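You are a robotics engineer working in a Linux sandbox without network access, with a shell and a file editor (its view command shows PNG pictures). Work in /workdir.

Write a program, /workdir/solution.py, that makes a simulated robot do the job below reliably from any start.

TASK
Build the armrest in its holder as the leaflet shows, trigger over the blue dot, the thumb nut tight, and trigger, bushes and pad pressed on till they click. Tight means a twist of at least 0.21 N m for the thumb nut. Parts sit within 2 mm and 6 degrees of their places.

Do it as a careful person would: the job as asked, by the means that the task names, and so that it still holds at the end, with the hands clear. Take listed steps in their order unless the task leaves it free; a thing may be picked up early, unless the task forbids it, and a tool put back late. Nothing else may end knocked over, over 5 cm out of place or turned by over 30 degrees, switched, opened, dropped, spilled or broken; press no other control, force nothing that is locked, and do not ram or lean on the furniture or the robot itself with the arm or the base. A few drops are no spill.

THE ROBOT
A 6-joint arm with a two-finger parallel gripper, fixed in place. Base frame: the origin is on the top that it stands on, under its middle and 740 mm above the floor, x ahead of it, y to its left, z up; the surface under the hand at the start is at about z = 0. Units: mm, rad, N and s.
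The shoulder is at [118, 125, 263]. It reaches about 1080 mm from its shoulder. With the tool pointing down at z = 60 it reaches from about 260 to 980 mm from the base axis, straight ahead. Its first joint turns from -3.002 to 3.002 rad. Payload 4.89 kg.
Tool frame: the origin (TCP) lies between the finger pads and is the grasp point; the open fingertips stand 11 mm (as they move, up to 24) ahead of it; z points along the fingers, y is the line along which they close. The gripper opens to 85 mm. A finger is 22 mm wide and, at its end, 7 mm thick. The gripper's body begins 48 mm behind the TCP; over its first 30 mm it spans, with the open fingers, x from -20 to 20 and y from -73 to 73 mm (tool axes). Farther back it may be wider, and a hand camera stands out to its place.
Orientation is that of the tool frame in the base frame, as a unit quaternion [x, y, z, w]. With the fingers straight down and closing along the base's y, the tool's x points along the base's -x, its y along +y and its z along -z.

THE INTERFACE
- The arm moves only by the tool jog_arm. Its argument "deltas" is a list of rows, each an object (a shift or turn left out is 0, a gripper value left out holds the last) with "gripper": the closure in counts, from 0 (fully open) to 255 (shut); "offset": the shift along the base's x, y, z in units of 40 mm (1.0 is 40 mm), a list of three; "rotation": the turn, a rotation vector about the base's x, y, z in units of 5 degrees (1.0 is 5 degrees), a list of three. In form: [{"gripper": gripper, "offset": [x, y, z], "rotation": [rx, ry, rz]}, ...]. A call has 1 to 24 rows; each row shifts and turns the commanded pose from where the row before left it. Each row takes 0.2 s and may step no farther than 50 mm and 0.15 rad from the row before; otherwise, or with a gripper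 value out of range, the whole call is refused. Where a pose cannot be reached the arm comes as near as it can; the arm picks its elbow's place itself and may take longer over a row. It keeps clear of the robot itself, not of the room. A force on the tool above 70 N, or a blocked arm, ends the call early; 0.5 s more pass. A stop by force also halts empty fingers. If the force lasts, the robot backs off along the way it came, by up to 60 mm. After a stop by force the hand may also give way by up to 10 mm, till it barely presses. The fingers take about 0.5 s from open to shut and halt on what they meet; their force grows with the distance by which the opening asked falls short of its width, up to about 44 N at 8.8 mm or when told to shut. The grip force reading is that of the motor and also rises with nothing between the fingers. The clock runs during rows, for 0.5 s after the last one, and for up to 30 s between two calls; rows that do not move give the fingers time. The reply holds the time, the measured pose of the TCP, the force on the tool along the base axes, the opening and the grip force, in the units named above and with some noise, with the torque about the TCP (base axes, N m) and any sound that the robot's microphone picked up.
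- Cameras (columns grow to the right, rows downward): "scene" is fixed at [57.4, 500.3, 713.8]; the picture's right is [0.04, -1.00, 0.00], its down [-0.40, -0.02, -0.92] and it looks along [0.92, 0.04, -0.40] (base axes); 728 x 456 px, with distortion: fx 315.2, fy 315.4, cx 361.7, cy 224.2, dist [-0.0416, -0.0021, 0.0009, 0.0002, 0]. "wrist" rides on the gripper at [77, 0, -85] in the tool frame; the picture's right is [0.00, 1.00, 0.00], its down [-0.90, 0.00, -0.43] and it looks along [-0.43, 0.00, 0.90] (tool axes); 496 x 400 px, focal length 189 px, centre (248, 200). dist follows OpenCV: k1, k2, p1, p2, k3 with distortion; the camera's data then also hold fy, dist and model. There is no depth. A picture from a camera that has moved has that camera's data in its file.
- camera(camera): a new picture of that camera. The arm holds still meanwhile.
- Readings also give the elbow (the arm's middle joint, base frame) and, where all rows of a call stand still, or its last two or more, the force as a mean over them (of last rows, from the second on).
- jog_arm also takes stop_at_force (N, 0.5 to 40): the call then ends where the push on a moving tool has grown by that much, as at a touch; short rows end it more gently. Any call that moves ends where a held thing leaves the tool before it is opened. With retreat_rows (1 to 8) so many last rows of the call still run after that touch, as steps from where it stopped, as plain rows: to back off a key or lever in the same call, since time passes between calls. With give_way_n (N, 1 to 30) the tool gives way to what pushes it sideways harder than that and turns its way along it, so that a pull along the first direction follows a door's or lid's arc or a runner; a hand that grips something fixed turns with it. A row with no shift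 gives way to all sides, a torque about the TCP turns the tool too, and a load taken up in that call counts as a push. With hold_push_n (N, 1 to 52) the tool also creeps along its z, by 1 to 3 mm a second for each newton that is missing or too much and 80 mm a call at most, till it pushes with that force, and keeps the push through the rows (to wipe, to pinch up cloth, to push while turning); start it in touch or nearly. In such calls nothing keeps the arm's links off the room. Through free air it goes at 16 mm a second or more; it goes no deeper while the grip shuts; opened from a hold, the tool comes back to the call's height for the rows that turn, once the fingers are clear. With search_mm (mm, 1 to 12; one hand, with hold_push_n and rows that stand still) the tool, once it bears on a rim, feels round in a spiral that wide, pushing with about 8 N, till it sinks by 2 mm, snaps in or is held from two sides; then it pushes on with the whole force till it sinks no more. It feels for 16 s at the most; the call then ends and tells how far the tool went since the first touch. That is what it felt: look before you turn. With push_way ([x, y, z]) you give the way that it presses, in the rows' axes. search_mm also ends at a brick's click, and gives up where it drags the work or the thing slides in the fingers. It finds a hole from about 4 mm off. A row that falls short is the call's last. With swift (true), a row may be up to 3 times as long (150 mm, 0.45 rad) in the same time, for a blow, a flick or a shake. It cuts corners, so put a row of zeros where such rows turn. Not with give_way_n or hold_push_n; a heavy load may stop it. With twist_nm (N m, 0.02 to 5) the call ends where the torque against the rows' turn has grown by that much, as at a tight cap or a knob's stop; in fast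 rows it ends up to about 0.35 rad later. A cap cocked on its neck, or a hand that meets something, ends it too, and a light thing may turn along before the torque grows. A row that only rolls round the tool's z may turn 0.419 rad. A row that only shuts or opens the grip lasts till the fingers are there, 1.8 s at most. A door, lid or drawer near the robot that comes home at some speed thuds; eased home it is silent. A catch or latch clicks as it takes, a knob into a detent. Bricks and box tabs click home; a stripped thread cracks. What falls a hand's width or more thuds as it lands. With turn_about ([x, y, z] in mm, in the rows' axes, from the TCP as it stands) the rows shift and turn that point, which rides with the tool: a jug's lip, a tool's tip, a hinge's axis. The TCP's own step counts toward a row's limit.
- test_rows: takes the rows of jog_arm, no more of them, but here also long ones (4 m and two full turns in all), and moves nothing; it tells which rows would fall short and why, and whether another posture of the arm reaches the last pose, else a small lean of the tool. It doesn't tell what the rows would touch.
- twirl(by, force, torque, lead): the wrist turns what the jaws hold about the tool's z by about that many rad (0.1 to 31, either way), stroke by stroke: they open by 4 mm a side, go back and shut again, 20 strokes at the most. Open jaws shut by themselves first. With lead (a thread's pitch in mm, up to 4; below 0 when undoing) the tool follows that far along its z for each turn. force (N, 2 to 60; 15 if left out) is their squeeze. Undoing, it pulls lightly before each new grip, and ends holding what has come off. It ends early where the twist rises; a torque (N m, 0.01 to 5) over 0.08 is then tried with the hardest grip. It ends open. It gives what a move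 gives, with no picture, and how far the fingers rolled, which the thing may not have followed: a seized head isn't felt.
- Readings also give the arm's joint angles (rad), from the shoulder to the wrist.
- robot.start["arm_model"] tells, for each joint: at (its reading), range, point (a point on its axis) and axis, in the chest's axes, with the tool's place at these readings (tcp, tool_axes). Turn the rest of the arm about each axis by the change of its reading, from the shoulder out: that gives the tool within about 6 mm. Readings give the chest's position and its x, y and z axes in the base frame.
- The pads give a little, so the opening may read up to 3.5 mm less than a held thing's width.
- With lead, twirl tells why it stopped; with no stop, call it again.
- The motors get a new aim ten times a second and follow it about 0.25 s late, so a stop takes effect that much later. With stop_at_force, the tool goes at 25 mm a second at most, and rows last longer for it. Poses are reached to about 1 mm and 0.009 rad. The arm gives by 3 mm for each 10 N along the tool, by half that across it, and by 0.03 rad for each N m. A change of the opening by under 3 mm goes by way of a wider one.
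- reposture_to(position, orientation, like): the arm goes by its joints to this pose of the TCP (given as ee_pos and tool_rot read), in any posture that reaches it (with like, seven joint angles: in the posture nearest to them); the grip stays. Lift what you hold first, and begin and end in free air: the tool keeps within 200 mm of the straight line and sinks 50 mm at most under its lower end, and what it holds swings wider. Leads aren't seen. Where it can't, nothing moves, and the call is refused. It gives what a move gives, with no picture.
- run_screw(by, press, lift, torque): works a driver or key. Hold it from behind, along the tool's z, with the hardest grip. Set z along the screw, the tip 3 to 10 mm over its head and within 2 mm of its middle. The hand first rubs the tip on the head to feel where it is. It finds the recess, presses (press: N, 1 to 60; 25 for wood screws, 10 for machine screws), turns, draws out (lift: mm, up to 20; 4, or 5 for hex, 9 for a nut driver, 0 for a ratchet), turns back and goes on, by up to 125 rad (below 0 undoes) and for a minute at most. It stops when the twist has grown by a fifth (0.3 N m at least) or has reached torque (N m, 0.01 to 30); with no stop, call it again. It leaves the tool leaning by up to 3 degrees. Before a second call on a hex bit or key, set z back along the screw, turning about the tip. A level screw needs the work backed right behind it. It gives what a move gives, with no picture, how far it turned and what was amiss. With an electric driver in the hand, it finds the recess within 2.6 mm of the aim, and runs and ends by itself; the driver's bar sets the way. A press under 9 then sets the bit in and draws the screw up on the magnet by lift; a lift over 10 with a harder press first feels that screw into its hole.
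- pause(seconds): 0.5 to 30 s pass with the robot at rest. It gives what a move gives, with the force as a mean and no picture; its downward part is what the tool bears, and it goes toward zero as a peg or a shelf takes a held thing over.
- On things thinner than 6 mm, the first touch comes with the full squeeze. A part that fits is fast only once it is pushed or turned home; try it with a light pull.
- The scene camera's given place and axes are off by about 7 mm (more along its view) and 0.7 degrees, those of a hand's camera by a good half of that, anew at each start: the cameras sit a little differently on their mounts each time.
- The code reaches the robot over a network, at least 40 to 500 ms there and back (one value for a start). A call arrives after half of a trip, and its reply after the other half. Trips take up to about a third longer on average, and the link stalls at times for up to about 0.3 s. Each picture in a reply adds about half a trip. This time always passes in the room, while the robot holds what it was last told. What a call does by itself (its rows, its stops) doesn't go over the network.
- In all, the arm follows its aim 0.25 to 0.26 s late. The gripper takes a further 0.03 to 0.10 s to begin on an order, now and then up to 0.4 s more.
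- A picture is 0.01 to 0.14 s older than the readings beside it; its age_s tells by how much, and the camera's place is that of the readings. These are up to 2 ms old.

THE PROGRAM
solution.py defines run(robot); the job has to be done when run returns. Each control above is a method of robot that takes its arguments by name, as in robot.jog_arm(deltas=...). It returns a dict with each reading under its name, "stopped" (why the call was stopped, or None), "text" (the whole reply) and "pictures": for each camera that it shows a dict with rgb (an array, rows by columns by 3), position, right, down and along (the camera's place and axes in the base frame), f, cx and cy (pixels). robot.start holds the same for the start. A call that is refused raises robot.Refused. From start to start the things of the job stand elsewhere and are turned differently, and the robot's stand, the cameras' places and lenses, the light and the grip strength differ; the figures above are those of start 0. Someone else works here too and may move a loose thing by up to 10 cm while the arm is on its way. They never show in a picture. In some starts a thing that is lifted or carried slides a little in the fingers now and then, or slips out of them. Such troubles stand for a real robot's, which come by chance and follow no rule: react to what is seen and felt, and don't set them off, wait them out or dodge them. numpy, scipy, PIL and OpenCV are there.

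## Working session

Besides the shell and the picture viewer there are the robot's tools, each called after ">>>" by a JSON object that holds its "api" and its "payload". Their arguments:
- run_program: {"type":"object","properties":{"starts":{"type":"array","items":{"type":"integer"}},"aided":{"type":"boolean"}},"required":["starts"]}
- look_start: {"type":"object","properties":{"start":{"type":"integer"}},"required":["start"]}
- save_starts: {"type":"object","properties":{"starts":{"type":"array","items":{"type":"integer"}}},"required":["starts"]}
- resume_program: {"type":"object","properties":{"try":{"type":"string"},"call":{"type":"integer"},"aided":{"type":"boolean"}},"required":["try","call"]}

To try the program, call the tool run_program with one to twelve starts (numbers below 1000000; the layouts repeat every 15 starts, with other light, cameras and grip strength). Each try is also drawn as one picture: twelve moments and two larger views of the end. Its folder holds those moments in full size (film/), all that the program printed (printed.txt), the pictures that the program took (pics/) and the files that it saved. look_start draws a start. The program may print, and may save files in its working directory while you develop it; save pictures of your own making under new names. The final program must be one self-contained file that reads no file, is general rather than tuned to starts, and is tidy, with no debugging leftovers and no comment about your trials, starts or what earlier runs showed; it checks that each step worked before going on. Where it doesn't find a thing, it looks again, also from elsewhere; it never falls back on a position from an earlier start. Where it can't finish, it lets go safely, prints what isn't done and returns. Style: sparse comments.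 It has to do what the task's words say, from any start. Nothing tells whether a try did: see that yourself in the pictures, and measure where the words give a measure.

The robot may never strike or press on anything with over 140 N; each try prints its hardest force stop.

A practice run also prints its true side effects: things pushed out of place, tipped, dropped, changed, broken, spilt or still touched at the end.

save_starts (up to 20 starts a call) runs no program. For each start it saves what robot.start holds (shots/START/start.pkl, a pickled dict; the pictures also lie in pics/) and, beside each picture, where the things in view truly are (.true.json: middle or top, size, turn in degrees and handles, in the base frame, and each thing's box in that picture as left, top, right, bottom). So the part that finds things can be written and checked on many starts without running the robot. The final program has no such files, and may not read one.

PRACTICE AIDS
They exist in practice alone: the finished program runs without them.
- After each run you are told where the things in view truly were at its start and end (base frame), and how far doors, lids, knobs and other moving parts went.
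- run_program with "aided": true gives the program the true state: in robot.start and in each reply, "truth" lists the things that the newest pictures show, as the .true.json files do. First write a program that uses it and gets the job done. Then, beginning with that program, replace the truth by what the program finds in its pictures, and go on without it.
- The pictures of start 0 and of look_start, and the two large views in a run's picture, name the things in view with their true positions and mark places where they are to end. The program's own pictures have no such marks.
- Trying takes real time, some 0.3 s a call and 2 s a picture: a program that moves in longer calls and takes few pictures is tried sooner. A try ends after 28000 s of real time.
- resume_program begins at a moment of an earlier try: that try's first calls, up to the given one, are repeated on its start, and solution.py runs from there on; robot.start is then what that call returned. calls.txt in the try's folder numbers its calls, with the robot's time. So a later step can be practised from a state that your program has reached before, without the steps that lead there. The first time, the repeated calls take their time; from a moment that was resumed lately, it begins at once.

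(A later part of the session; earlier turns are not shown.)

```bash
cd /workdir && cat src/f_plan.py src/g_grips.py
```

```text
# ---------------------------------------------------------------- planning paths and views

def spread(poses, points):
    """The points as they stand at each of the poses."""
    return points @ np.swapaxes(poses[..., :3, :3], -1, -2) + poses[..., None, :3, 3]


def skin(shape, spacing=7.0):
    """Points all over a shape."""
    points = [shape.points[::max(1, len(shape.points) // 120)]]
    for solid in shape.solids:
        low, high = solid.corners.min(0), solid.corners.max(0)
        grid = np.array(list(itertools.product(*[np.linspace(a + 0.01, b - 0.01, 2 + int((b - a) / spacing))
                                                 for a, b in zip(low, high)])))
        points.append(grid[(solid.distance(grid) <= 0) & (solid.distance(grid) > -spacing / 2)])
    return np.vstack(points)


SKINS = {kind: skin(kind.shape) for kind in PARTS}


def backed(tools, distance):
    return tools @ pose(-Z * distance)


def line_distance(points, a, b):
    t = np.clip(np.sum((points - a) * (b - a), -1) / np.sum((b - a) ** 2, -1), 0, 1)
    return norm(points - a - t[..., None] * (b - a))


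def clear_of_itself(tools, q, width):
    """Whether the hand and the forearm keep as far from the robot's own body as it demands."""
    elbow, end, corner, _ = np.moveaxis(arm_chain(q)[1], -2, 0)[:, :, None]
    centres, radii, _ = hand_balls(width)
    some = (radii > 10) | (np.arange(len(radii)) % 7 == 0)
    hand, radii, on_camera = spread(tools, centres[some]), radii[some], centres[some, 0] > 50
    arm, thickness = (balls[..., 3:15, :] if balls.ndim > 1 else balls[3:15] for balls in arm_balls(q))
    foot, (plate, pole) = SHOULDER * [1, 1, 0.4], STAND.shape.solids
    spare = [line_distance(arm, foot, SHOULDER) - thickness - 113,
             line_distance(hand, foot, SHOULDER) - radii - 98,
             line_distance(hand, SHOULDER + corner - end, elbow + corner - end) - radii - np.where(on_camera, 88, 98),
             (line_distance(hand, elbow, end) - radii - 92)[:, on_camera],
             plate.distance(hand) - radii - 12, plate.distance(arm) - thickness - 27,
             pole.distance(arm) - thickness - 20]
    return np.hstack(spare).min(1) > 0


class Room:
    """Everything that the robot knows to be around it."""

    def __init__(self):
        self.stand = Thing(STAND, np.eye(4))
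        self.things = []
        self.walls = np.zeros((0, 4))
        self.table = None
        self.unknown_below = 0.0

    def all(self, kind):
        return [thing for thing in self.things if thing.kind is kind]

    def one(self, kind):
        return next(iter(self.all(kind)), None)

    def loose(self, kinds=PARTS):
        return [thing for thing in self.things if thing.kind in kinds and not thing.built_in]

    def changed(self, without=(), adding=()):
        room = copy.copy(self)
        room.things = [thing for thing in self.things if thing not in without] + list(adding)
        return room

    def gaps(self, points, radii, ignore=(), within=25.0):
        """For balls in the base frame, each one's gap to the table, the walls and the things."""
        flat, radii = points.reshape(-1, 3), np.broadcast_to(radii, points.shape[:-1]).ravel()
        reach = within + radii.max()
        distance = np.minimum(flat[:, 2] - self.unknown_below, reach)
        for wall in self.walls:
            distance = np.minimum(distance, flat @ wall[:3] + wall[3])
        low, high = flat.min(0) - reach, flat.max(0) + reach
        for thing in self.things + [self.stand]:
            corners = thing.corners
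            if thing not in ignore and (corners.max(0) > low).all() and (corners.min(0) < high).all():
                margin = 8.0 if thing.kind in BYSTANDERS else 0.0
                distance = np.minimum(distance, thing.distance(flat, reach + margin) - margin)
        return np.minimum(distance - radii, within).reshape(points.shape[:-1])

    def hand_gap(self, tools, width, ignore=(), within=25.0):
        """The least gap of the hand and arm at each tool pose; far below zero where out of reach."""
        q = joints_for(tools)
        result = np.full(len(tools), -100.0)
        ok = allowed(q)
        ok[ok] = clear_of_itself(tools[ok], q[ok], width)
        if ok.any():
            centres, radii, _ = hand_balls(width)
            big = radii > 10
            result[ok] = np.minimum.reduce([
                self.gaps(spread(tools[ok], centres[~big]), radii[~big], ignore, within).min(1),
                self.gaps(spread(tools[ok], centres[big]), radii[big], ignore, within + 3).min(1) - 3,
                self.gaps(*arm_balls(q[ok]), ignore, within + 5).min(1) - 5])
        return result

    def gap(self, tools, width, load=None, within=25.0):
        """The same with a held part, given as (thing, its pose in the tool frame)."""
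        if load is None:
            return self.hand_gap(tools, width, (), within)
        thing, held = load
        part = self.gaps(spread(tools @ held, SKINS[thing.kind]), 0.0, [thing], within).min(1)
        return np.minimum(part, self.hand_gap(tools, width, [thing], within))


def joint_line(a, b):
    """Tool poses on the straight line between two sets of joint angles, a row apart."""
    tools = arm_chain(a + np.linspace(0, 1, 12)[:, None] * (b - a))[0]
    swing = max(norm(turn_of(q[:3, :3] @ p[:3, :3].T)) for p, q in zip(tools, tools[1:]))
    count = int(np.ceil(11 * max(norm(np.diff(tools[:, :3, 3], axis=0)).max() / 44, swing / 0.135, 0.01)))
    return arm_chain(a + np.linspace(0, 1, 3 * count + 1)[1:, None] * (b - a))[0]


def raised(tool, height):
    """Joint angles that put the tool at this height, drawn in toward the base as far as needed."""
    inward = -unit((tool[:3, 3] - SHOULDER) * [1, 1, 0])
    for back in (0, 15, 40, 80, 140, -30, -80):
        q = joints_for(shifted(tool, Z * max(0, height - tool[2, 3]) + inward * back))
        if allowed(q):
            return q
    return None


def routes_between(start, goal):
    """Lists of joint angles to pass through, the simplest first."""
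    yield []
    high = max(start[2, 3], goal[2, 3])
    for out, back in [(0, 0), (90, 0), (0, 90), (90, 90)]:
        ends = backed(start, out), backed(goal, back)
        before, after = [joints_for(ends[0])] * bool(out), [joints_for(ends[1])] * bool(back)
        for height in [high, high + 30, high + 70, max(high + 110, 250), 330, 420]:
            first, last = raised(ends[0], height), raised(ends[1], height)
            ways = [[first], [last], [first, last]]
            if first is not None and last is not None:
                ways += [[first, np.r_[first[:5], last[5]], last], [first, np.r_[last[:5], first[5]], last]]
            for way in ways:
                if all(q is not None and allowed(q) for q in before + way + after):
                    yield before + way + after


def plan_path(room, start, goal, width, load=None):
    """Tool poses that lead from start to goal clear of everything, or None."""
    a, b = joints_for(start), joints_for(goal)
    if not allowed(b) or np.isnan(a).any():
        return None
    ends = np.minimum(room.gap(np.array([start, goal]), width, load), 14) - 1.5
    for margin in (14.0, 6.0, 2.0):
        for route in routes_between(start, goal):
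            stops = [a] + route + [b]
            legs = [joint_line(p, q) for p, q in zip(stops, stops[1:]) if p is a or norm(p - q) > 1e-4]
            tools = np.concatenate(legs)
            need = np.minimum(ends[0] + margin / 70 * norm(tools[:, :3, 3] - start[:3, 3]),
                              ends[1] + margin / 70 * norm(tools[:, :3, 3] - goal[:3, 3])).clip(None, margin)
            if all((room.gap(tools[k::3], width, load, 16.0) >= need[k::3]).all() for k in (1, 0, 2)):
                return [tool for leg in legs for tool in [*leg[2::3], leg[-1]]][:-1]
    return None


def camera_at(eye, target, upward, lift=0.0):
    """The tool pose that aims the camera at a point, which then shows above the picture's middle."""
    along = unit(target - eye)
    right = unit(np.cross(along, upward))
    axes = turn(-right * lift) @ np.column_stack([right, np.cross(along, right), along])
    return pose(eye, axes) @ inverse(CAMERA_MOUNT)


def plan_views(room, tool, target, distance, count, width=WIDE, taken=()):
    """Tool poses for pictures of a point from well-spread directions, in the order to take them."""
    tools, rays, costs = [], [], []
    for height, around, extra in itertools.product((80, 62, 48, 35), range(0, 360, 30), (0, 45, 110, 200)):
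        out = turn(Z * around * DEG) @ X
        ray = np.cos(height * DEG) * out + np.sin(height * DEG) * Z
        for roll in (0, 70, -70):
            tools.append(camera_at(target + ray * (distance + extra), target, turn(Z * roll * DEG) @ out, 8 * DEG))
            rays.append(ray)
            costs.append(extra / 60 + abs(height - 62) / 50 + abs(roll) / 300)
    tools, rays, costs = np.array(tools), np.array(rays), np.array(costs)
    ok = np.flatnonzero(allowed(joints_for(tools)))
    ok = ok[room.hand_gap(tools[ok], width, within=14.0) > 12] if len(ok) else ok
    tools, rays, costs = tools[ok], rays[ok], costs[ok]
    sight = target + rays[:, None] * np.arange(20, 150, 8.0)[:, None]
    for thing in room.things if len(ok) else []:
        if thing.distance(target[None])[0] > 6:
            costs += 2.0 * (thing.distance(sight.reshape(-1, 3), 10.0).reshape(len(rays), -1).min(1) < 6)
    chosen, taken, q, joints = [], list(taken), joints_for(tool), joints_for(tools)
    for _ in range(count if len(ok) else 0):
        apart = np.min([angle_between(rays, ray) for ray in taken] + [np.full(len(rays), 50 * DEG)], 0)
        best = np.argmin(costs + 0.25 * np.abs(joints - q).max(1) - apart / (12 * DEG))
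        chosen.append(tools[best])
        taken.append(rays[best])
        q = joints[best]
    return chosen


def plan_survey(room, tool, points, height, farthest, count, width, inset=-50.0):
    """Tool poses for up to so many pictures that between them show each point from several sides."""
    lattice = room.table.grid(110.0)
    tools = []
    for place, pitch, roll in itertools.product(lattice, (-20, 10, 40), range(-150, 151, 60)):
        heading = turn(Z * np.arctan2(place[1], place[0] - SHOULDER[0]))
        R = heading @ turn(-Y * pitch * DEG) @ turn(Z * roll * DEG) @ DOWN
        tools.append(pose(place + Z * height - R @ CAMERA_MOUNT[:3, 3], R))
    tools = np.array(tools)
    tools = tools[allowed(joints_for(tools))]
    tools = tools[(room.table.inset(backed(tools, HAND_LENGTH)[:, :3, 3]) > inset)
                  & (room.table.inset(tools[:, :3, 3]) > inset)]
    tools = tools[room.hand_gap(tools, width, within=16.0) > 15]
    cameras, joints = tools @ CAMERA_MOUNT, joints_for(tools)
    rays = points - cameras[:, None, :3, 3]
    x, y, z = np.moveaxis(rays @ cameras[:, :3, :3], -1, 0)
    worth = (np.abs(x) < 1.2 * z) * (y > -0.95 * z) * (y < 0.3 * z) * np.clip(3 - 3 * norm(rays) / farthest, 0, 1)
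    rays, need, chosen, q = unit(rays), np.ones(len(points)), [], joints_for(tool)
    for _ in range(count if len(tools) else 0):
        gain = worth @ need
        best = np.argmax(gain / (1 + 0.1 * np.abs(joints - q).max(1)))
        if gain[best] < 0.012 * len(points):
            break
        chosen.append(best)
        need, q = need * (1 - 0.7 * worth[best]), joints[best]
        alike = np.clip(1 - np.arccos(np.clip(np.sum(rays * rays[best], -1), -1, 1)) / (30 * DEG), 0, 1)
        worth = worth * (1 - alike * worth[best])
    ordered, q = [], joints_for(tool)
    while chosen:
        nearest = min(chosen, key=lambda k: np.abs((joints[k] - q) * [3, 3, 3, 1, 1, 1]).max())
        chosen.remove(nearest)
        ordered.append(tools[nearest])
        q = joints[nearest]
    return ordered


# ---------------------------------------------------------------- planning grips

class Grip:
    """A way to hold a part. The fingers lean from straight down about their closing line, reach past the
    point by depth and may stand aside of it. An exact grip is good enough to build the part in."""

    def __init__(self, kind, point, closing, width, lean, depth, aside, cost, exact):
        approach = turn(closing * lean * DEG) @ -Z
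        axes = np.column_stack([np.cross(closing, approach), closing, approach])
        self.pose = pose(point + approach * (depth - fingertip(width)) + aside * axes[:, 0], axes)
        self.kind, self.point, self.width, self.cost, self.exact = kind, np.array(point), width, cost, exact

    def clears(self, width, distances):
        centres, radii, _ = hand_balls(width)
        points = spread(np.array([backed(self.pose, distance) for distance in distances]), centres)
        return (self.kind.shape.distance(points.reshape(-1, 3)).reshape(points.shape[:2]) - radii).min() > 0.3

    def openings(self):
        """The openings with which the hand gets round the part itself, each with a cost."""
        options = [(min(WIDE, self.width + spare), cost) for spare, cost in [(18, 0), (11, 0.5), (6, 2)]]
        fits = self.clears(self.width + 2, [0])
        return [(width, cost) for width, cost in options if fits and self.clears(width, [0, 10, 22, 35])]

    def squared(self, held):
        """The part's pose in the tool frame once the fingers have centred it."""
        point = apply(held, self.point)
        return shifted(turned(held, turn_of(turn_between(held[:3, :3] @ self.pose[:3, 1], Y)), point), -Y * point[1])


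def grips_for(kind):
    """Points, depths and side steps come as {value: cost}."""

    def family(closing, width, points, depths, asides=None, limit=105, exact=-1, cost=0.0):
        options = itertools.product(points.items(), depths.items(), (asides or {0: 0}).items(),
                                    range(-limit, limit + 1, 15), (1, -1) if kind.symmetry == 1 else (1,))
        return [Grip(kind, [x, 0, z], side * closing, width, lean, depth, aside, cost + c1 + c2 + c3,
                     abs(lean) <= exact and abs(x) < 30 and not (aside and kind is NUT))
                for ((x, z), c1), (depth, c2), (aside, c3), lean, side in options]

    def along(xs, z, step):
        return {(x, z): abs(x) / step for x in xs}

    edge = {0: 0, -5.5: 1, 5.5: 1}
    if kind is COLUMN:
        return [grip for closing, width, cost in [(Y, 21, 0), (X, 46, 0.2)] for grip in
                family(closing, width, {(0, 105): 0}, {15: 0, 6: 1.5}, None, 90, 60, cost)
                + family(closing, width, {(0, 85): 1, (0, 60): 1}, {6: 0, 2: 1}, None, 90, 60, cost)]
    if kind is SLEEVE:
        grips = family(Y, 44, along([-28, 0, 25, 50], 80, 40), {10: 0, 3: 1.5}, None, 180, 45)
        for closing, width in [(Y, 33.5), (X, 57.5)]:
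            grips += family(closing, width, {(0, 25): 1, (0, 45): 0}, {8: 0, 0: 1}, None, 180, cost=3)
        for a in range(0, 180, 15):
            grips += family(turn(Z * a * DEG) @ Y, 8, {(0, 102): 0}, {6: 0}, None, 90, cost=4)
        return grips
    if kind is TRIGGER:
        return (family(Y, 24, {(0, 39): 0}, {3.5: 0, 1: 1.5}, edge, 180, 15)
                + family(X, 18, {(0, 39): 0}, {3.5: 0, 1: 1.5}, edge, 180, 15, 0.3)
                + family(Y, 16, {(0, 18): 0}, {3: 0, 0: 1}, edge, 180, cost=2)
                + family(X, 12, {(0, 18): 0}, {3: 0, 0: 1}, edge, 180, cost=2))
    if kind is PLUNGER:
        return family(Y, 12, {(0, 8): 0}, {3.5: 0, 1.5: 1.5}, {0: 0, -4: 0.7, 4: 0.7, -7.5: 1.5, 7.5: 1.5}, 105, 105)
    if kind is RING:
        return family(Y, 36, {(0, 2): 0}, {3.5: 0, 1.2: 1.5, -1: 3}, edge, 45, 30)
    if kind is WASHER:
        return family(Y, 24, {(0, 1.25): 0}, {3: 0, 0.7: 1.5, -1.5: 3}, edge, 45, 30)
    if kind is NUT:
        return family(Y, 28, {(0, 6): 0}, {3.5: 0, 1: 1, -1.5: 2.5}, edge, 90, 0)
    if kind is BUSH:
        return family(Y, 30, {(0, 8): 0}, {4: 0, 1: 1, -2: 2.5}, edge, 90, 15)
    if kind is PLATE:
        return family(Y, 44, along([0, -15, 15, -35, 35, -55, 55], 3.5, 40), {2.5: 0, -0.5: 1.5, -3.5: 3}, None, 180, 30)
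    return family(Y, 56, along([0, -25, 25, -50, 50, -75, 75], 14, 40), {9: 0, 3: 1, -3: 2.5}, None, 90, 15)


GRIPS = {kind: grips_for(kind) for kind in PARTS}
WEIGHTS = {COLUMN: 2.1, SLEEVE: 1.7, PLATE: 3.0, PAD: 1.5}


def discomfort(tools):
    """A cost for tool poses that lean or are near the ends of the arm's range; infinite beyond them."""
    q, lean = joints_for(tools), np.arccos(np.clip(-tools[..., 2, 2], -1, 1)) / (30 * DEG)
    cost = 3 * np.maximum(0, 0.45 - q[..., 2]) + np.maximum(0, np.abs(q[..., 5]) - 2.2) + 0.15 * np.abs(q[..., 5])
    return np.where(allowed(q), cost + lean + 0.3 * lean ** 2, np.inf)


def reach_costs(kind, grips, poses, rise):
    """For each pose of a part and each grip: the discomfort, and a cost for the weight's leverage."""
    tools = poses[:, None] @ np.array([grip.pose for grip in grips])
    cost = np.maximum.reduce([discomfort(t) for t in (tools, shifted(tools, rise * Z), backed(tools, 35))])
    levers = spread(poses, kind.shape.middle - np.array([grip.point for grip in grips]))
    return cost + WEIGHTS.get(kind, 0.2) * np.abs(np.sum(np.cross(levers, Z) * tools[..., :3, 1], -1)) / 40


def crowding_costs(room, thing, grip, poses, costs, rise):
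    """Adds a cost for what stands round the hand at each pose of the part; gives the opening to use too."""
    tools, total, opening = poses @ grip.pose, np.full(len(poses), np.inf), np.zeros(len(poses))
    live = np.flatnonzero(np.isfinite(costs))
    for lift in (0, rise / 3, rise):
        if len(live):
            live = live[room.hand_gap(shifted(tools[live], lift * Z), grip.width, [thing], 2.0) > 0.3]
    for width, extra in grip.openings if len(live) else []:
        some = live[total[live] > costs[live] + extra + 0.5]
        for back in (0, 10, 22, 35):
            if len(some):
                some = some[room.hand_gap(backed(tools[some], back), width, [thing], 2.0) > 0.3]
        if len(some):
            cost = costs[some] + extra + 0.7 * (5 - room.hand_gap(shifted(tools[some], 5 * Z), width, [thing], 5.0))
            better = cost < total[some]
            total[some[better]], opening[some[better]] = cost[better], width
    return total, opening


Plan = collections.namedtuple("Plan", "cost grip start opening goal release")


def plan_move(room, thing, grips, goals, extra=0.0, rise=25.0):
    """The best way to take a part and bring it down at one of the goals, each with an extra cost; or None."""
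    kind, T, goals = thing.kind, thing.pose, np.array(goals)
    if kind.symmetry == 0:
        T = T @ pose(R=turn(Z * np.arctan2(T[2, 1], T[2, 0])))
    starts = T @ kind.twins
    taking = reach_costs(kind, grips, starts, 25.0) + [grip.cost for grip in grips]
    giving = reach_costs(kind, grips, goals, rise) + np.reshape(extra, (-1, 1))
    bounds, best = taking.min(0) + giving.min(0), None
    for k in np.argsort(bounds):
        if not bounds[k] < (best.cost - 0.5 if best else np.inf):
            break
        take, openings = crowding_costs(room, thing, grips[k], starts, taking[:, k], 25.0)
        if take.min() + giving[:, k].min() < (best.cost if best else np.inf):
            give, releases = crowding_costs(room, thing, grips[k], goals, giving[:, k], rise)
            rolls = [np.nan_to_num(joints_for(poses @ grips[k].pose)[:, 5]) for poses in (starts, goals)]
            total = take[:, None] + give + 0.1 * np.abs(rolls[0][:, None] - rolls[1])
            i, j = np.unravel_index(total.argmin(), total.shape)
            if total[i, j] < (best.cost if best else np.inf):
                best = Plan(total[i, j], grips[k], starts[i], openings[i], goals[j], releases[j])
    return best


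def free_spots(room, thing, count=2):
    """Places on the table that are easy to reach and have room for a part and the hand round it."""
    spots = room.table.grid(30.0)
    clear = np.min([other.distance(spots + Z * z, 250.0) - 50 * (other.kind in (HOLDER, LEAFLET))
                    for other in room.things + [room.stand] if other is not thing for z in (8, 80)], 0)
    cost = (np.abs(norm(spots) - 620) / 100 + norm(spots - thing.middle) / 400
            + np.maximum(0, thing.shape.radius + 85 - clear) / 8
            + np.maximum(0, thing.shape.radius + 110 - room.table.inset(spots)) / 8)
    found = []
    for _ in range(count):
        found.append(spots[cost.argmin()])
        cost[norm(spots - found[-1]) < 150] = np.inf
    return found


def resting_goals(room, thing, rests):
    goals = [shifted(pose(R=turn(Z * yaw * DEG)) @ rest, spot + Z * lift) for lift in (0.5, 3.0)
             for spot in free_spots(room, thing) for rest in rests for yaw in range(0, 360, 20)]
    return goals, np.repeat([0.0, 1.5], len(goals) // 2)


def plan_aside(room, thing):
    """A way to put a part down in the open: upright if that can be done, or else as nearly so as can be."""
    kind = thing.kind
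    uprightness = [round(abs(rest[2, 2]) if kind.reversible else rest[2, 2]) for rest in kind.rests]
    for level in sorted(set(uprightness), reverse=True):
        rests = [rest for rest, value in zip(kind.rests, uprightness) if value == level]
        plan = plan_move(room, thing, GRIPS[kind], *resting_goals(room, thing, rests))
        if plan:
            return plan
    return None
```

```bash
cd /workdir && cat src/h_worker.py
```

```text
# ---------------------------------------------------------------- looking and handling

TALLEST_PART = 135.0
LIKELY, SURE = 0.45, 0.72
SURVEY_ORDER = [CARTON, TIN, PAD, SLEEVE, HOLDER, PLATE, COLUMN, RING, BUSH, BUSH, NUT, TRIGGER, PLUNGER, PLUNGER, WASHER]


class Worker:
    def __init__(self, robot):
        self.robot, self.arm = robot, Arm(robot)
        self.room, self.lens = Room(), Lens()
        self.load = self.plan = None
        self.lost_at = {}

    def go(self, goal):
        path = plan_path(self.room, self.arm.tool, goal, self.arm.width, self.load)
        if path is None:
            raise Setback("there is no clear way for the arm")
        if not self.arm.run(self.arm.rows_through(path)):
            self.check_grip()
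            raise Setback("the arm was stopped on its way: " + self.arm.stopped)
        self.check_grip()

    def rise(self, height):
        q = raised(self.arm.tool, height)
        if self.arm.place[2] < height and q is not None:
            self.go(arm_chain(q)[0])

    def look(self):
        return View(self.arm.picture(), self.lens, self.arm.width)

    def look_from(self, tools):
        views = []
        for tool in tools:
            try:
                self.go(tool)
            except Setback:
                if self.arm.stopped:
                    self.arm.relax()
                continue
            views.append(self.look())
            self.watch(views[-1:], BYSTANDERS)
        return views

    def look_around(self, target, distance, count):
        if self.arm.counts:
            self.open_wide()
        views = []
        for _ in range(2):
            rays = [unit(view.eye - target) for view in views]
            views += self.look_from(plan_views(self.room, self.arm.tool, target, distance, count - len(views),
                                               self.arm.width, rays))
            if len(views) == count:
                break
            distance += 60
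        if len(views) < 2:
            raise Setback("there is no room to look")
        return views

    def open_wide(self):
        for back in (0, 20, 45):
            tool = backed(self.arm.tool, back)
            if self.room.hand_gap(tool[None], WIDE)[0] > 6:
                self.arm.counts = 0
                self.arm.move(tool, step=20)
                return

    def tour(self, points, height, farthest, count, inset=-50.0):
        room = self.room
        return self.look_from(plan_survey(room, self.arm.tool, points, height, farthest, count, self.arm.width, inset))

    def overview(self):
        """Finds the table and the walls from high up."""
        arm, room, first = self.arm, self.room, self.robot.start["pictures"]
        views = [View(first["wrist"], self.lens, arm.width), View(first["scene"], Lens(), None)]
        room.table, room.unknown_below = Table(views), 270.0
        spots = room.table.grid(40.0)
        awkward = np.abs(norm(spots - SHOULDER * X) - 560) + 2 * np.maximum(0, 280 - room.table.inset(spots))
        arm.shift(Z * max(0, 330 - arm.place[2]))
        arm.shift(spots[awkward.argmin()] + 400 * Z - arm.place)
        views.append(self.look())
        room.table = Table(views)
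        room.walls = room.table.walls(views)
        high = views[2:] + self.tour(room.table.grid(50.0), 580, 1300, 4, inset=110.0)
        room.table = Table(high if len(high) > 2 else views)
        room.walls = room.table.walls(high if len(high) > 2 else views)
        return high

    def clutter(self, views):
        """The places on the table that no picture shows to be bare."""
        room = self.room
        spots = room.table.grid(20.0)
        spots = spots[(room.table.inset(spots) > 70) & (norm(spots) < 1200)]
        seen = [seen_at(view, ndimage.binary_erosion(view.green, np.ones((7, 7))), spots) for view in views]
        spots = spots[~np.any([green & shown for green, shown in seen], 0)]
        for thing in room.things + [room.stand]:
            spots = spots[thing.distance(spots + Z * (70 if thing is room.stand else 1)) > 15]
        return spots

    def survey(self):
        """Finds all that stands on the table, and learns how the hand camera really sits."""
        room, doubtful = self.room, []

        def enter(finder, kind):
            thing, merit = finder.search(kind)
            if merit > LIKELY:
                room.things.append(thing)
                finder.explain(thing)
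                doubtful.extend([thing] * (merit < SURE and kind in PARTS))

        views = self.overview()
        enter(Finder(views, room), LEAFLET)
        room.unknown_below = TALLEST_PART
        low = self.tour(self.clutter(views), 265, 560, 11)
        views += low
        for kind in BOARDS:
            enter(Finder(views, room), kind)
            fit(room.loose(BOARDS), views, (10, 6, 4, 3, 2, 2), LEVEL, room.things, self.lens)
        self.watch(low, BYSTANDERS)
        finder = Finder(views, room)
        for kind in SURVEY_ORDER:
            enter(finder, kind)
        holder = room.one(HOLDER) or self.seek(HOLDER)
        room.unknown_below = 0.0
        close = self.look_around(holder.middle, 190, 4)
        fit([holder] + room.loose(BOARDS), views + close, (5, 3, 2, 2), LEVEL, room.things, self.lens)
        self.watch(close, PARTS)
        for thing in doubtful:
            if not self.recognise(thing, self.look_at(thing)):
                room.things.remove(thing)
        return close

    def watch(self, views, kinds, skip=None):
        """Keeps the places of loose things up to date with what new pictures show of them."""
        room = self.room
        for thing in room.loose(kinds):
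            near = [view for view in views if norm(view.eye - thing.middle) < min(650, 25 * thing.shape.radius)]
            found, total = edge_tally(thing, near, room.things)
            if thing is skip or total < 25 or found > 0.55 * total:
                continue
            first = thing.pose
            if len(near) > 1 and thing.kind in PARTS:
                fit_lying(thing, near, reaches_for(thing, near), room.things)
            else:
                fit([thing], near, (8, 5, 3, 2), LEVEL, room.things)
            if edge_support(thing, near, room.things) > max(0.4, found / total + 0.05):
                continue
            thing.pose = first
            if found < 0.2 * total:
                moved, merit = Finder(near, room, [thing]).search(thing.kind, thing.middle, 130, 3)
                if merit > SURE + 0.1:
                    thing.pose = moved.pose

    def look_at(self, thing, count=2):
        return self.look_around(thing.middle, 115 + 0.6 * thing.shape.radius, count)

    def recognise(self, thing, views):
        """Fits a thing to close pictures, however it lies there, and tells whether it is in them."""
        finder, kind = Finder(views, self.room, [thing]), thing.kind
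        found = [finder.judge(kind, thing.pose), finder.search(kind, thing.middle, 15 + 0.3 * kind.shape.radius, 4)]
        if max(merit for _, merit in found) < SURE + 0.1:
            found.append(finder.search(kind, thing.middle, 140))
        best, merit = max(found, key=lambda entry: entry[1])
        if merit > SURE:
            thing.pose = best.pose
        return merit > SURE

    def study(self, thing):
        """Takes close pictures of a loose part to learn its exact pose, and returns them."""
        for _ in range(3):
            last = thing.middle
            views = self.look_at(thing)
            self.watch(views, PARTS, thing)
            if not self.recognise(thing, views):
                self.lose(thing, last)
                break
            if norm(thing.middle - last) < 30:
                return views
        raise Setback(f"the {thing.kind.name} is not where it was")

    def lose(self, thing, place):
        self.room.things.remove(thing)
        self.lost_at[thing.kind] = place * [1, 1, 0]

    def seek(self, kind):
        """Looks for a thing where it was last, then round there, then all over the table."""
        room, place = self.room, self.lost_at.pop(kind, None)
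        floor = min(TALLEST_PART, 25 + 2 * kind.shape.radius)
        spots = room.table.grid(40.0)
        rounds = [(spots[norm(spots) < 1200], 14)]
        if place is not None:
            rounds = [(None, 3), (spots[norm(spots - place) < 300], 6)] + rounds
        for points, count in rounds:
            self.rise(floor + 90)
            room.unknown_below = floor
            try:
                views = self.look_around(place, floor + 190, count) if points is None else self.tour(points, 265, 560, count)
            finally:
                room.unknown_below = 0.0
            finder = Finder(views, room)
            for _ in range(3):
                thing, merit = finder.search(kind)
                if merit < LIKELY:
                    break
                room.things.append(thing)
                if self.recognise(thing, self.look_at(thing)):
                    return thing
                room.things.remove(thing)
                finder.explain(thing)
        raise Setback(f"the {kind.name} is not to be found")

    def take(self, thing, plan, views):
        """Grips a part, after a last look at it, and lifts it."""
        arm, room, grip = self.arm, self.room, plan.grip
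        thing.pose = plan.start
        self.go(backed(thing.pose @ grip.pose, 35))
        arm.open_to(plan.opening)
        view = self.look()
        found, total = edge_tally(thing, [view], room.things)
        if total > 25 and found < 0.15 * total:
            raise Setback(f"the {thing.kind.name} has moved")
        fit([thing], views + [view], (2.5, 2), stiffness([2, 2, 0.1], [0.1, 0.1, 2]), room.things)
        tool = thing.pose @ grip.pose
        arm.move(backed(tool, 30), rest=1)
        arm.move(backed(tool, 2), step=5, stop_at_force=6)
        if norm(arm.place - tool[:3, 3]) > 4.5:
            arm.move(backed(tool, 35), step=12)
            raise Setback(f"the fingers met something on the way to the {thing.kind.name}")
        arm.settle(tool)
        held = grip.squared(inverse(arm.tool) @ thing.pose)
        arm.open_to(0)
        arm.rest(2)
        if not -4.5 < arm.width - grip.width < 2.5:
            arm.open_to(plan.opening)
            arm.move(backed(tool, 35), step=12)
            raise Setback(f"the fingers missed the {thing.kind.name}")
        self.load, self.plan = (thing, held), plan
        arm.shift(25 * Z, step=8, stop_at_force=20)
        self.check_grip()

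    def check_grip(self):
        if self.load:
            thing, held = self.load
            thing.pose = self.arm.tool @ held
            if "left the tool" in (self.arm.stopped or "") or self.arm.width < 0.5 * self.plan.grip.width:
                self.load = None
                self.lose(thing, thing.middle)
                raise Setback(f"the {thing.kind.name} slipped out of the fingers")

    def check_load(self):
        """Sees how the part now sits between the fingers; it may have slid down or swung."""
        self.check_grip()
        (thing, held), view = self.load, self.look()
        closing = view.tool[:3, 1]
        across = unit(np.cross(closing, Z))
        axes = np.column_stack([across, closing, np.cross(across, closing)])
        thing.pose = view.tool @ held
        fit([thing], [view], (8, 5, 3, 2), stiffness([0.3, 0.1, 5], [0.2, 1, 0.3], axes), self.room.things)
        self.load = thing, inverse(view.tool) @ thing.pose
        return view

    def carry(self, goal):
        self.go(goal @ inverse(self.load[1]))

    def let_go(self):
        arm, (thing, held) = self.arm, self.load
        arm.relax()
        thing.pose, self.load = arm.tool @ held, None
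        arm.open_to(self.plan.release)
        arm.move(backed(arm.tool, 35), step=12)

    def put_down(self, goal):
        self.carry(shifted(goal, 22 * Z))
        self.check_load()
        self.arm.move(shifted(goal, 12 * Z) @ inverse(self.load[1]), rest=1)
        self.arm.shift(-15 * Z, step=3, stop_at_force=4)
        self.check_grip()
        thing = self.load[0]
        self.let_go()
        thing.moves += 1

    def set_aside(self, thing, views=None, depth=0):
        """Puts a part down in the open, after whatever keeps the fingers from it."""
        views = views or self.study(thing)
        plan = plan_aside(self.room, thing)
        if plan is None:
            return self.clear_way(thing, thing.middle, lambda room: plan_aside(room, thing), depth)
        self.take(thing, plan, views)
        self.put_down(plan.goal)

    def clear_way(self, thing, place, planner, depth=0):
        """Sets aside the part near this place without which there would be a plan."""
        near = [other for other in self.room.loose() if other is not thing and other.distance(place[None], 200.0) < 130]
        near.sort(key=lambda other: other.distance(place[None], 200.0)[0])
        for gone in [[other] for other in near] + [near] if near and depth < 2 else []:
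            if planner(self.room.changed(without=gone)):
                return self.set_aside(gone[0], depth=depth + 1)
        raise Setback(f"the hand cannot get at the {thing.kind.name}")
```

```bash
cd /workdir && cat src/i_job.py; cat dev/harness.py; cat dev/p1.py | head -60; cat dev/lg.sh dev/sh.py dev/sv.py dev/s6.py dev/tr.py
```

```text
# ---------------------------------------------------------------- the job

# Where a part goes on its base; the height over its seat at which it meets its hole or pin; the height
# from which it may be left to drop; the force that presses it home, if it clicks.
Seat = collections.namedtuple("Seat", "kind base x z entry drop press")
LEAFLET_STEPS = [
    Seat(COLUMN, HOLDER, 0, 8, 32, 0, 0),
    Seat(SLEEVE, HOLDER, 0, 57, 71, 0, 0),
    Seat(TRIGGER, SLEEVE, WINDOW_X, 53, 34, 0, 12),
    Seat(PLUNGER, SLEEVE, -PLUNGER_X, 78.3, 8.7, 5, 0),
    Seat(PLUNGER, SLEEVE, PLUNGER_X, 78.3, 8.7, 5, 0),
    Seat(RING, SLEEVE, 0, 87, 25, 8, 0),
    Seat(PLATE, SLEEVE, 0, 91, 21, 3, 0),
    Seat(WASHER, SLEEVE, 0, 98, 14, 6, 0),
    Seat(NUT, SLEEVE, 0, 106.7, 5.3, 0, 0),
    Seat(BUSH, PLATE, -PIN_X, 7, 11, 0, 20),
    Seat(BUSH, PLATE, PIN_X, 7, 11, 0, 20),
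    Seat(PAD, PLATE, 0, 12, 11, 0, 25),
]
NUT_SEATED, THREAD_LEAD, TIGHT = 100.5, 1.25, 0.3
WOBBLE = stiffness([1.5, 1.5, 0.2], [0.4, 0.4, 1.5])


class Job(Worker):
    def __init__(self, robot):
        super().__init__(robot)
        self.to_do = list(LEAFLET_STEPS)
        self.dot_seen = False

    def place_of(self, seat):
        """The pose of a part in its seat; as it will be, if its base is not built in yet."""
        base = self.room.one(seat.base)
        if seat.base is HOLDER or base and base.built_in:
            return base.pose @ pose([seat.x, 0, seat.z])
        return self.place_of(next(s for s in LEAFLET_STEPS if s.kind is seat.base)) @ pose([seat.x, 0, seat.z])

    def find_dot(self, views):
        """Turns the holder's x toward the blue dot, if the pictures show it."""
        holder = self.room.one(HOLDER)
        blue = Evidence("blue", views, [np.zeros_like(view.green) for view in views])
        spot = at_height(circle(4, DOT_X, count=8), HOLDER_PLATE_TOP)
        ways = [holder.pose, holder.pose @ HALF_TURN]
        scores = [blue.at(apply(T, spot)).mean() for T in ways]
        covered = any(thing.distance(apply(T, spot)).min() < 10 for thing in self.room.loose([TRIGGER]) for T in ways)
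        if abs(scores[0] - scores[1]) > 0.3 and not covered:
            holder.pose, self.dot_seen = ways[np.argmax(scores)], True

    def clear_site(self):
        """Sets aside the parts that the growing armrest would stand over or put out of reach."""
        room, holder = self.room, self.room.one(HOLDER)
        kinds = [seat.kind for seat in self.to_do]
        for thing in sorted(room.loose(kinds[1:]), key=lambda thing: norm(thing.middle - holder.middle)):
            earlier = self.to_do[:kinds.index(thing.kind)]
            if thing not in room.things or thing.distance(holder.middle[None], 300.0)[0] > 220 or thing.moves > 1:
                continue
            ghosts = [Thing(seat.kind, self.place_of(seat)) for seat in earlier if seat.kind in (COLUMN, SLEEVE, PLATE)]
            later = room.changed(without=room.loose([seat.kind for seat in earlier]), adding=ghosts)
            above = np.concatenate([apply(thing.pose, SKINS[thing.kind]) + Z * z for z in range(10, 170, 12)])
            under = any(ghost.distance(above).min() < 8 for ghost in ghosts)
            then, now = None if under else plan_aside(later, thing), plan_aside(room, thing)
            if then is None or now and then.cost > now.cost + 2.5:
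                self.set_aside(thing)

    def plan_build(self, room, thing, seat):
        lifts, twins = np.unique(np.linspace(0, seat.drop, 3)), seat.kind.twins
        goals = [shifted(T, lift * Z) for lift in lifts for T in self.place_of(seat) @ twins]
        grips = [grip for grip in GRIPS[seat.kind] if grip.exact]
        return plan_move(room, thing, grips, goals, np.repeat(0.25 * lifts, len(twins)), seat.entry + 12)

    def follow(self, base, views):
        """The armrest has some play in its holder: refits the base, and moves what is built with it."""
        room, before = self.room, base.pose
        if base.kind is not HOLDER:
            fit([base], views, (4, 3, 2), WOBBLE, room.things)
            if edge_support(base, views, room.things) < 0.35:
                base.pose = before
            for thing in room.things:
                if thing.built_in and thing is not base:
                    thing.pose = base.pose @ inverse(before) @ thing.pose

    def height(self, seat):
        """How far the held part is over its seat."""
        self.check_grip()
        return self.load[0].middle[2] - apply(self.place_of(seat), seat.kind.shape.middle)[2]

    def feel_in(self, seat, target):
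        """Lowers the held part to this height over its seat, feeling for the hole if it meets a rim."""
        arm, down = self.arm, [0, 0, -1]
        for push in (8, 8, 14, None):
            arm.shift(-Z * (self.height(seat) - target + (1.5 if target == 0 else 0)), step=4, stop_at_force=4)
            if self.height(seat) < target + 1.3:
                return True
            if self.height(seat) > seat.entry + 3 or push is None:
                return False
            arm.rest(2, hold_push_n=max(push, seat.press), search_mm=3, push_way=down)
            if self.height(seat) < target + 1.3:
                return True
            arm.relax()

    def insert(self, seat):
        arm, base = self.arm, self.room.one(seat.base)
        relative = inverse(self.place_of(seat)) @ self.plan.goal
        target = round((apply(relative, seat.kind.shape.middle) - seat.kind.shape.middle)[2], 1)

        def over(height):
            return shifted(self.place_of(seat) @ relative, (height - target) * Z)

        self.carry(over(seat.entry + 12))
        for _ in range(3):
            self.follow(base, [self.check_load()])
            arm.settle(over(seat.entry + 4) @ inverse(self.load[1]))
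            if self.feel_in(seat, target):
                return
            arm.relax()
            arm.shift(Z * (seat.entry + 12 - self.height(seat)), step=10)
        raise Setback(f"the {seat.kind.name} does not go into its place")

    def press_home(self, seat, clicks):
        for force in (seat.press, 1.5 * seat.press):
            if self.arm.clicks > clicks:
                break
            self.arm.rest(5, hold_push_n=force, push_way=[0, 0, -1])

    def tighten(self, seat):
        """Runs the nut down its thread till it takes the full twist."""
        arm, (thing, _) = self.arm, self.load
        arm.relax()
        self.load = None
        for _ in range(6):
            arm.note(self.robot.twirl(by=18, force=15, torque=TIGHT, lead=THREAD_LEAD))
            if arm.stopped:
                break
        reason, arm.counts = arm.stopped, counts_for(arm.width)
        thing.pose = self.place_of(seat._replace(z=NUT_SEATED))
        arm.shift(35 * Z, step=12)
        return reason

    def sits(self, thing, seat):
        """Looks whether a part is in its seat."""
        room, kind = self.room, seat.kind
        views = self.look_around(apply(self.place_of(seat), kind.shape.middle), 125 + 0.6 * kind.shape.radius, 2)
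        self.follow(room.one(seat.base), views)
        thing.pose = wanted = self.place_of(seat)
        fit([thing], views, (4, 3, 2), stiffness([3, 3, 3], [1.5, 1.5, 5]), room.things)
        support = edge_support(thing, views, room.things)
        off = thing.middle - apply(wanted, kind.shape.middle)
        turn_off = angle_between(thing.up, wanted[:3, 2]) if kind.symmetry == 0 else norm(turn_of(thing.pose[:3, :3] @ wanted[:3, :3].T))
        self.last_check = support, off, turn_off / DEG
        return support > 0.25 and norm(off[:2]) < 2.5 and abs(off[2]) < 1.8 and turn_off < 5 * DEG

    def try_step(self, seat):
        """One go at a step of the leaflet. It may only bring the part nearer; tells whether the step is done."""
        room, holder, kind = self.room, self.room.one(HOLDER), seat.kind
        for lost in list(self.lost_at):
            self.seek(lost)
        if kind is SLEEVE and not self.dot_seen:
            self.find_dot(self.look_at(holder, 4))
            if not self.dot_seen:
                self.set_aside(min(room.loose(), key=lambda thing: norm(thing.middle - holder.middle)))
                return False
        if kind in (COLUMN, SLEEVE, PLATE):
            self.clear_site()
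        thing = min(room.loose([kind]) or [self.seek(kind)], key=lambda thing: norm(thing.middle - holder.middle))
        views = self.study(thing)
        plan = self.plan_build(room, thing, seat)
        if plan is None:
            if thing.moves and thing.up[2] > 0.99:
                self.clear_way(thing, self.place_of(seat)[:3, 3], lambda room: self.plan_build(room, thing, seat))
            else:
                self.set_aside(thing, views)
            return False
        self.take(thing, plan, views)
        clicks = self.arm.clicks
        self.insert(seat)
        if seat.press:
            self.press_home(seat, clicks)
        if kind is NUT:
            self.tighten(seat)
            seat = seat._replace(z=NUT_SEATED)
        else:
            self.let_go()
        thing.built_in = self.sits(thing, seat)
        return thing.built_in

    def recover(self):
        """Frees the hand after a setback: what it holds is put down in the open, or else where it is."""
        arm, room = self.arm, self.room
        arm.relax()
        if self.load:
            thing, held = self.load
            grip = copy.copy(self.plan.grip)
            grip.pose = inverse(held)
            try:
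                goals, extra = resting_goals(room, thing, thing.kind.rests[:1])
                goals = np.array(goals)
                costs = reach_costs(thing.kind, [grip], goals, 25.0)[:, 0] + extra
                costs = crowding_costs(room, thing, grip, goals, costs, 25.0)[0]
                self.put_down(goals[costs.argmin()])
            except Setback:
                if self.load:
                    arm.shift(-Z * arm.place[2], step=5, stop_at_force=4)
                    self.let_go()

    def build(self):
        self.find_dot(self.survey())
        while self.to_do:
            self.do_step(self.to_do[0])
            self.to_do.pop(0)

    def do_step(self, seat):
        trouble = f"the {seat.kind.name} does not sit right"
        for _ in range(10):
            try:
                if self.try_step(seat):
                    return
            except Setback as setback:
                trouble = str(setback)
                self.recover()
        raise Setback(trouble)


def run(robot):
    job = Job(robot)
    try:
        job.build()
        print("The armrest is built.")
    except Setback as setback:
        print(f"Stopped: {setback}. Not built in:", ", ".join(seat.kind.name for seat in job.to_do))
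    try:
        job.rise(300)
    except Setback:
        pass


# ======== dev harness
import pickle as _pk, time as _tm, os as _os, re as _re, traceback as _tb, io as _io
_KINDS={k.name:k for k in PARTS+[HOLDER,PARTS_BOARD,SLEEVE_BOARD,LEAFLET,TIN,CARTON,STAND]}
_LOG=[None]
def log(*a):
    if _LOG[0] is None: _LOG[0]=open('log.txt','a')
    with np.printoptions(precision=2,suppress=True,linewidth=200): print(*a,file=_LOG[0],flush=True)
class Logged:
    def __init__(s,robot,n=0):
        s._r=robot; s.start=robot.start; s.Refused=robot.Refused; s.n=n; s.truth=robot.start.get('truth')
    def __getattr__(s,name):
        f=getattr(s._r,name)
        def call(**k):
            o=f(**k); s.n+=1
            if o.get('truth'): s.truth=o['truth']
            if name=='camera': log(f'#{s.n} camera',k['camera']); return o
            d=k.get('deltas'); a={x:(np.round(v,2).tolist() if not isinstance(v,str) else v) for x,v in k.items() if x!='deltas'}
            ds='' if d is None else f"{len(d)}r d={np.round(40*np.sum([r.get('offset',[0,0,0]) for r in d],0),1).tolist()} g{d[-1].get('gripper')}"
            extra=' | '.join(l for l in o['text'].split('\n') if l.strip() and l!=o.get('stopped') and not _re.match(r'\s*(clock|joints allow|stopped in|ee_pos|tool_rot|ft_force|torque|width|grasp_force|joint angles|elbow|chest|truth)',l))
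            log(f"#{s.n} {name if name!='jog_arm' else ''} {ds} {a or ''} -> t{o.get('clock')} p{o.get('ee_pos')} F{o.get('ft_force')} w{o.get('width')} gf{o.get('grasp_force')} {'STOP '+str(o['stopped'])[:70] if o.get('stopped') else ''} | {extra[:400]}")
            return o
        return call
class _P(_pk.Pickler):
    def persistent_id(s,o):
        if isinstance(o,Kind): return 'K'+o.name
        if isinstance(o,Shape):
            for k in _KINDS.values():
                if k.shape is o: return 'S'+k.name
        if isinstance(o,Logged): return 'R'
    def reducer_override(s,o):
        if type(o).__name__ in globals() and type(o) is globals()[type(o).__name__] and hasattr(o,'__dict__') and not isinstance(o,type) and type(o).__module__==Thing.__module__:
            return (dict,([('__cls__',type(o).__name__)],),None,None,iter(o.__dict__.items()))
        return NotImplemented
def _revive(o,memo):
    if id(o) in memo: return memo[id(o)]
    if isinstance(o,dict) and '__cls__' in o:
        r=object.__new__(globals()[o['__cls__']]); memo[id(o)]=r
        for k,v in o.items():
            if k!='__cls__': setattr(r,k,_revive(v,memo))
        return r
    if isinstance(o,list):
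        r=[]; memo[id(o)]=r; r+=[_revive(v,memo) for v in o]; return r
    if isinstance(o,tuple): return tuple(_revive(v,memo) for v in o)
    if isinstance(o,dict): return {k:_revive(v,memo) for k,v in o.items()}
    return o
def dump(o,name):
    with open(name,'wb') as f: _P(f).dump(o)
def undump(name,robot=None):
    class U(_pk.Unpickler):
        def persistent_load(s,i): return robot if i=='R' else _KINDS[i[1:]] if i[0]=='K' else _KINDS[i[1:]].shape
    raw=U(open(name,'rb')).load()
    return _revive(raw,{})
def checkpoint(w,tag):
    n=w.arm.robot.n; r=w.arm.reply; w.arm.reply={k:v for k,v in r.items() if k!='pictures'}
    dump(w,f'ck_{n}.pkl'); log(f'==== checkpoint {tag} after call {n}  cpu {_tm.process_time():.0f}')
def restore(path,robot):
    n=int(_re.search(r'ck_(\d+)',path).group(1)); L=Logged(robot,n); w=undump(path,L)
    if 'ee_pos' in robot.start: w.arm.note(robot.start)
    return w
def pp(T):
    return f"{np.round(T[:3,3],2).tolist()} up{np.round(np.degrees(T[:2,2]),1).tolist()}{'+' if T[2,2]>0 else '-'} yaw{np.degrees(np.arctan2(T[1,0],T[0,0])):.1f}"
def overlay(things,views,name,others=(),scale=3,half=70):
    ims=[]
    for v in views:
        c=v.project(things[0].middle); r=int(max(half/2,things[0].shape.radius*v.f/norm(v.eye-things[0].middle)*1.2+8)); sc=400/(2*r)
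        M=np.array([[sc,0,200-sc*c[0]],[0,sc,200-sc*c[1]]]); im=cv2.warpAffine(v.rgb,M,(400,400),flags=cv2.INTER_CUBIC)
        for t in things:
            _,P,_o=edge_points(t,v,others)
            for p in (v.project(P) if len(P) else []): cv2.circle(im,tuple(np.round((p*sc+M[:,2])*8).astype(int)),6,(255,0,0) if t is things[0] else (255,255,0),-1,cv2.LINE_AA,3)
        ims.append(im)
    cv2.imwrite(name+'.png',np.hstack(ims)[...,::-1])

def Tz(x,y,z,yaw): return pose([x,y,z],turn(Z*yaw*DEG))
def start7(w):
    L=[(HOLDER,Tz(510.5,-240.1,0,0)),(COLUMN,Tz(819.2,-277,12,-148.3)),(SLEEVE,Tz(681.5,-410.9,0,-24)),(TRIGGER,Tz(398.6,-197.2,0,15)),
    (PLUNGER,Tz(530.4,-364.6,0,0)),(PLUNGER,Tz(217,-379,12,0)),(RING,Tz(170,-260,24,0)),(PLATE,Tz(428.8,-397.8,0,108)),(WASHER,Tz(350.7,-335,24,0)),
    (NUT,Tz(594.5,-312.1,0,0)),(BUSH,Tz(418.5,-256.1,0,0)),(BUSH,Tz(314,-227,12,0)),(PAD,pose([818.7,-120.7,6.6],turn(np.array([-8.6,.7,46.6])*DEG))),
    (PARTS_BOARD,Tz(260.1,-340.1,0,180)),(SLEEVE_BOARD,Tz(809.8,-265.7,0,-176.8)),(LEAFLET,Tz(386,-597,0,-178))]
    w.room.things=[Thing(k,T) for k,T in L]
    w.room.walls=np.array([[0,1,0,720.]])
    w.lens.correction=pose([-2,.26,-5],turn(Z*.08*DEG))
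def fetch(w,t,goal,rise,tag):
    before=t.pose.copy(); views=w.study(t); log(tag,'study',pp(before),'->',pp(t.pose),'support',edge_support(t,views,w.room.things)); overlay([t],views,tag+'_study',w.room.things)
    t0=_tm.time(); plan=plan_move(w.room,t,[g for g in GRIPS[t.kind] if g.exact],variants(t.kind,goal),rise); log('plan',_tm.time()-t0,pp(plan.grip.pose),plan.opening,plan.release)
    w.take(t,plan); log('held',pp(w.load[1])); v0=w.check_load(); log('held seen',pp(w.load[1])); overlay([t],[v0],tag+'_held0')
    w.arm.shift(Z*25,step=10)
    w.go(shifted(plan.goal,Z*rise)@inverse(w.load[1]))
    v=w.check_load(); log('held seen',pp(w.load[1])); overlay([t],[v],tag+'_held1')
    w.arm.settle(shifted(plan.goal,Z*rise)@inverse(w.load[1]))
    return plan
def where(w,H): 
    T=inverse(H)@w.arm.tool@w.load[1]; log('part in holder frame',pp(T)); return T
def letgo(w,plan,up=35):
    a=w.arm; a.relax()
    t=w.load[0]; t.pose=a.tool@w.load[1]; a.open_to(plan.release); w.load=None; a.move(backed(a.tool,up),step=12)
def seen(w,tag,H):
    v=w.check_load(); log('held seen',pp(w.load[1])); overlay([w.load[0]],[v],tag,w.room.things); return where(w,H)
def creep(w,H,step,n,limit):
    for i in range(n):
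        w.arm.shift(-Z*step,rest=2); where(w,H)
        if w.arm.force[2]>limit: break
def show(w,t,H,tag):
    views=w.study(t,2); log(tag,pp(inverse(H)@t.pose),edge_support(t,views,w.room.things)); overlay([t],views,tag,w.room.things); w.arm.rest(1); checkpoint(w,tag)

def down(w,S,dist,goalz,push=8):
    a=w.arm; a.shift(-Z*dist,step=4,stop_at_force=4); T=where(w,S)
    if T[2,3]>goalz+2: a.rest(2,hold_push_n=push,search_mm=3); where(w,S)
#!/bin/bash
f=$(ls -d /workdir/runs/$1* | tail -1)/log.txt
sed -e 's/| *joints allow[^|]*//; s/joints allow[^|]*//; s/STOP stopped in row \([0-9]*\): the force on the tool changed[^|]*/STOPF\1/; s/, /,/g; s/stop_at_force/saf/; s/mean force:/mF/; s/part in holder frame/  part/' $f | cut -c1-${2:-200}
import sys,glob,cv2,numpy as np
sys.path.insert(0,'/workdir/dev')
from vz import *
d=sorted(glob.glob('/workdir/runs/'+sys.argv[1]+'*'))[-1]; ims=[]
for n in sys.argv[2:]:
    for f in sorted(glob.glob(f'{d}/{n}.png')):
        im=cv2.imread(f)[...,::-1]; ims+=[im[:,i:i+400] for i in range(0,im.shape[1],400)] if im.shape[1]%400==0 else [im]
save('a',tile(ims,4 if ims[0].shape[1]==400 else 3))
import sys,pickle,glob; sys.path.insert(0,'/workdir'); sys.path.insert(0,'/workdir/dev')
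from solution import *
from vz import *
def load(n):
    d=pickle.load(open(sorted(glob.glob(f'/workdir/runs/*_start{n}/survey.pkl'))[-1],'rb')); lens=Lens()
    View(d['start']['pictures']['wrist'],lens,85)
    V=[View(p,lens,85) for p in d['pics']]
    return lens,V[:d['high']],V[d['high']:],d['truth']
if __name__=='__main__':
    lens,high,low,truth=load(sys.argv[1]); save('a',tile([v.rgb for v in (high+low)[:16]],4))
from sv import *
import time,os
NAMES={'armrest column':COLUMN,'armrest sleeve':SLEEVE,'ball plunger':PLUNGER,'glide ring':RING,'swivel plate':PLATE,'steel washer':WASHER,'height trigger':TRIGGER,'thumb nut':NUT,'pad bush':BUSH,'soft arm pad':PAD,'sleeve board':SLEEVE_BOARD,'small parts board':PARTS_BOARD,'spares carton':CARTON,'grease tin':TIN,'leaflet':LEAFLET}
def compare(t,truth):
    c=[x for x in truth if NAMES.get(x['name']) is t.kind]
    if not c: return f"{t.kind.name}@{t.middle.round()}", False
    x=min(c,key=lambda x:norm(t.middle-x['centre'])); d=norm(t.middle-x['centre']); tilt=np.degrees(np.arccos(np.clip(abs(t.up[2]) if t.kind.reversible else t.up[2],-1,1))); tt=min(x['tilt'],180-x['tilt']) if t.kind.reversible else x['tilt']
    yaw=np.degrees(np.arctan2(t.pose[1,0],t.pose[0,0]))-x['yaw']-(180 if t.kind is SLEEVE else 0); per={0:1e-9,1:360,2:180}[t.kind.symmetry]; yaw=(yaw+per/2)%per-per/2 if tt<45 else 0
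    bad=d>(4 if t.kind in PARTS else 8) or abs(tilt-tt)>8 or abs(yaw)>6
    return f"{t.kind.name} d{d:.1f} tilt{tilt:.0f}/{tt:.0f} yaw{yaw:.0f}", bad
def show(things,views,name='a'):
    ims=[]
    for v in views:
        im=up(v.rgb,2)
        for t in things:
            _,P,_o=edge_points(t,v,things)
            for p in (v.project(P) if len(P) else []): cv2.circle(im,tuple(np.round((p*2+.5)*8).astype(int)),7,(255,0,0),-1,cv2.LINE_AA,3)
        ims.append(im)
    save(name,tile(ims,2))
if __name__=='__main__':
  for n in map(int,sys.argv[1:]):
    lens,high,low,truth=load(n); R=Room(); R.table=Table(high); out=[]; T0=time.time()
    def note(t,kind):
        if t is None: out.append(f'!!{kind.name} none'); return
        s,bad=compare(t,truth); out.append(f"{'!!' if bad else ''}{s} ({' '.join('%.2f'%v for v in t.scores)})"); R.things.append(t); F.explain(t)
    F=Finder(high,R); note(F.search(LEAFLET)[0],LEAFLET)
    F=Finder(high+low,R)
    for kind in [PARTS_BOARD,SLEEVE_BOARD]:
        t,m=F.search(kind)
        if kind is PARTS_BOARD: fit([t],high+low,(10,6,4,3,2,2),LEVEL,F.known,lens)
        if kind is SLEEVE_BOARD: fit([t,F.known[-1]],high+low,(4,3,2,2),LEVEL,F.known,lens)
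        note(t,kind)
    F=Finder(high+low,R)
    for kind in [CARTON,TIN,PAD,SLEEVE,HOLDER,PLATE,COLUMN,RING,BUSH,BUSH,NUT,TRIGGER,PLUNGER,PLUNGER,WASHER]:
        note(F.search(kind)[0],kind)
    print(n,round(time.time()-T0),lens.correction[:3,3].round(1),' | '.join(o for o in out if '!!' in o or 'V' in os.environ))
    show(F.known[1:],high[1:3]+low[:2],f'o{n}'); dump(dict(room=R,lens=lens),f'/workdir/dev/rooms/{n}.pkl')
import json,sys
def things(i):
    out=[]
    for c in ['scene','wrist']:
        for t in json.load(open(f'shots/{i}/pics/000_{c}.true.json'))['things']:
            if not any(o['name']==t['name'] and o['centre']==t['centre'] for o in out): out.append(t)
    return out
if __name__=='__main__':
    import collections,math
    by=collections.defaultdict(list)
    for i in range(15):
        for t in things(i): by[t['name']].append((i,t))
    for n,l in by.items():
        print(n)
        for i,t in l: print('  ',i,[int(v) for v in t['centre']],'r',int(math.hypot(*t['centre'][:2])),[int(v) for v in t['size']],'yaw',t['yaw'],'tilt',t['tilt'],t['foot_top_z'],{k:v for k,v in t.items() if k not in ('name','centre','size','yaw','tilt','foot_top_z','box')} or '')
```

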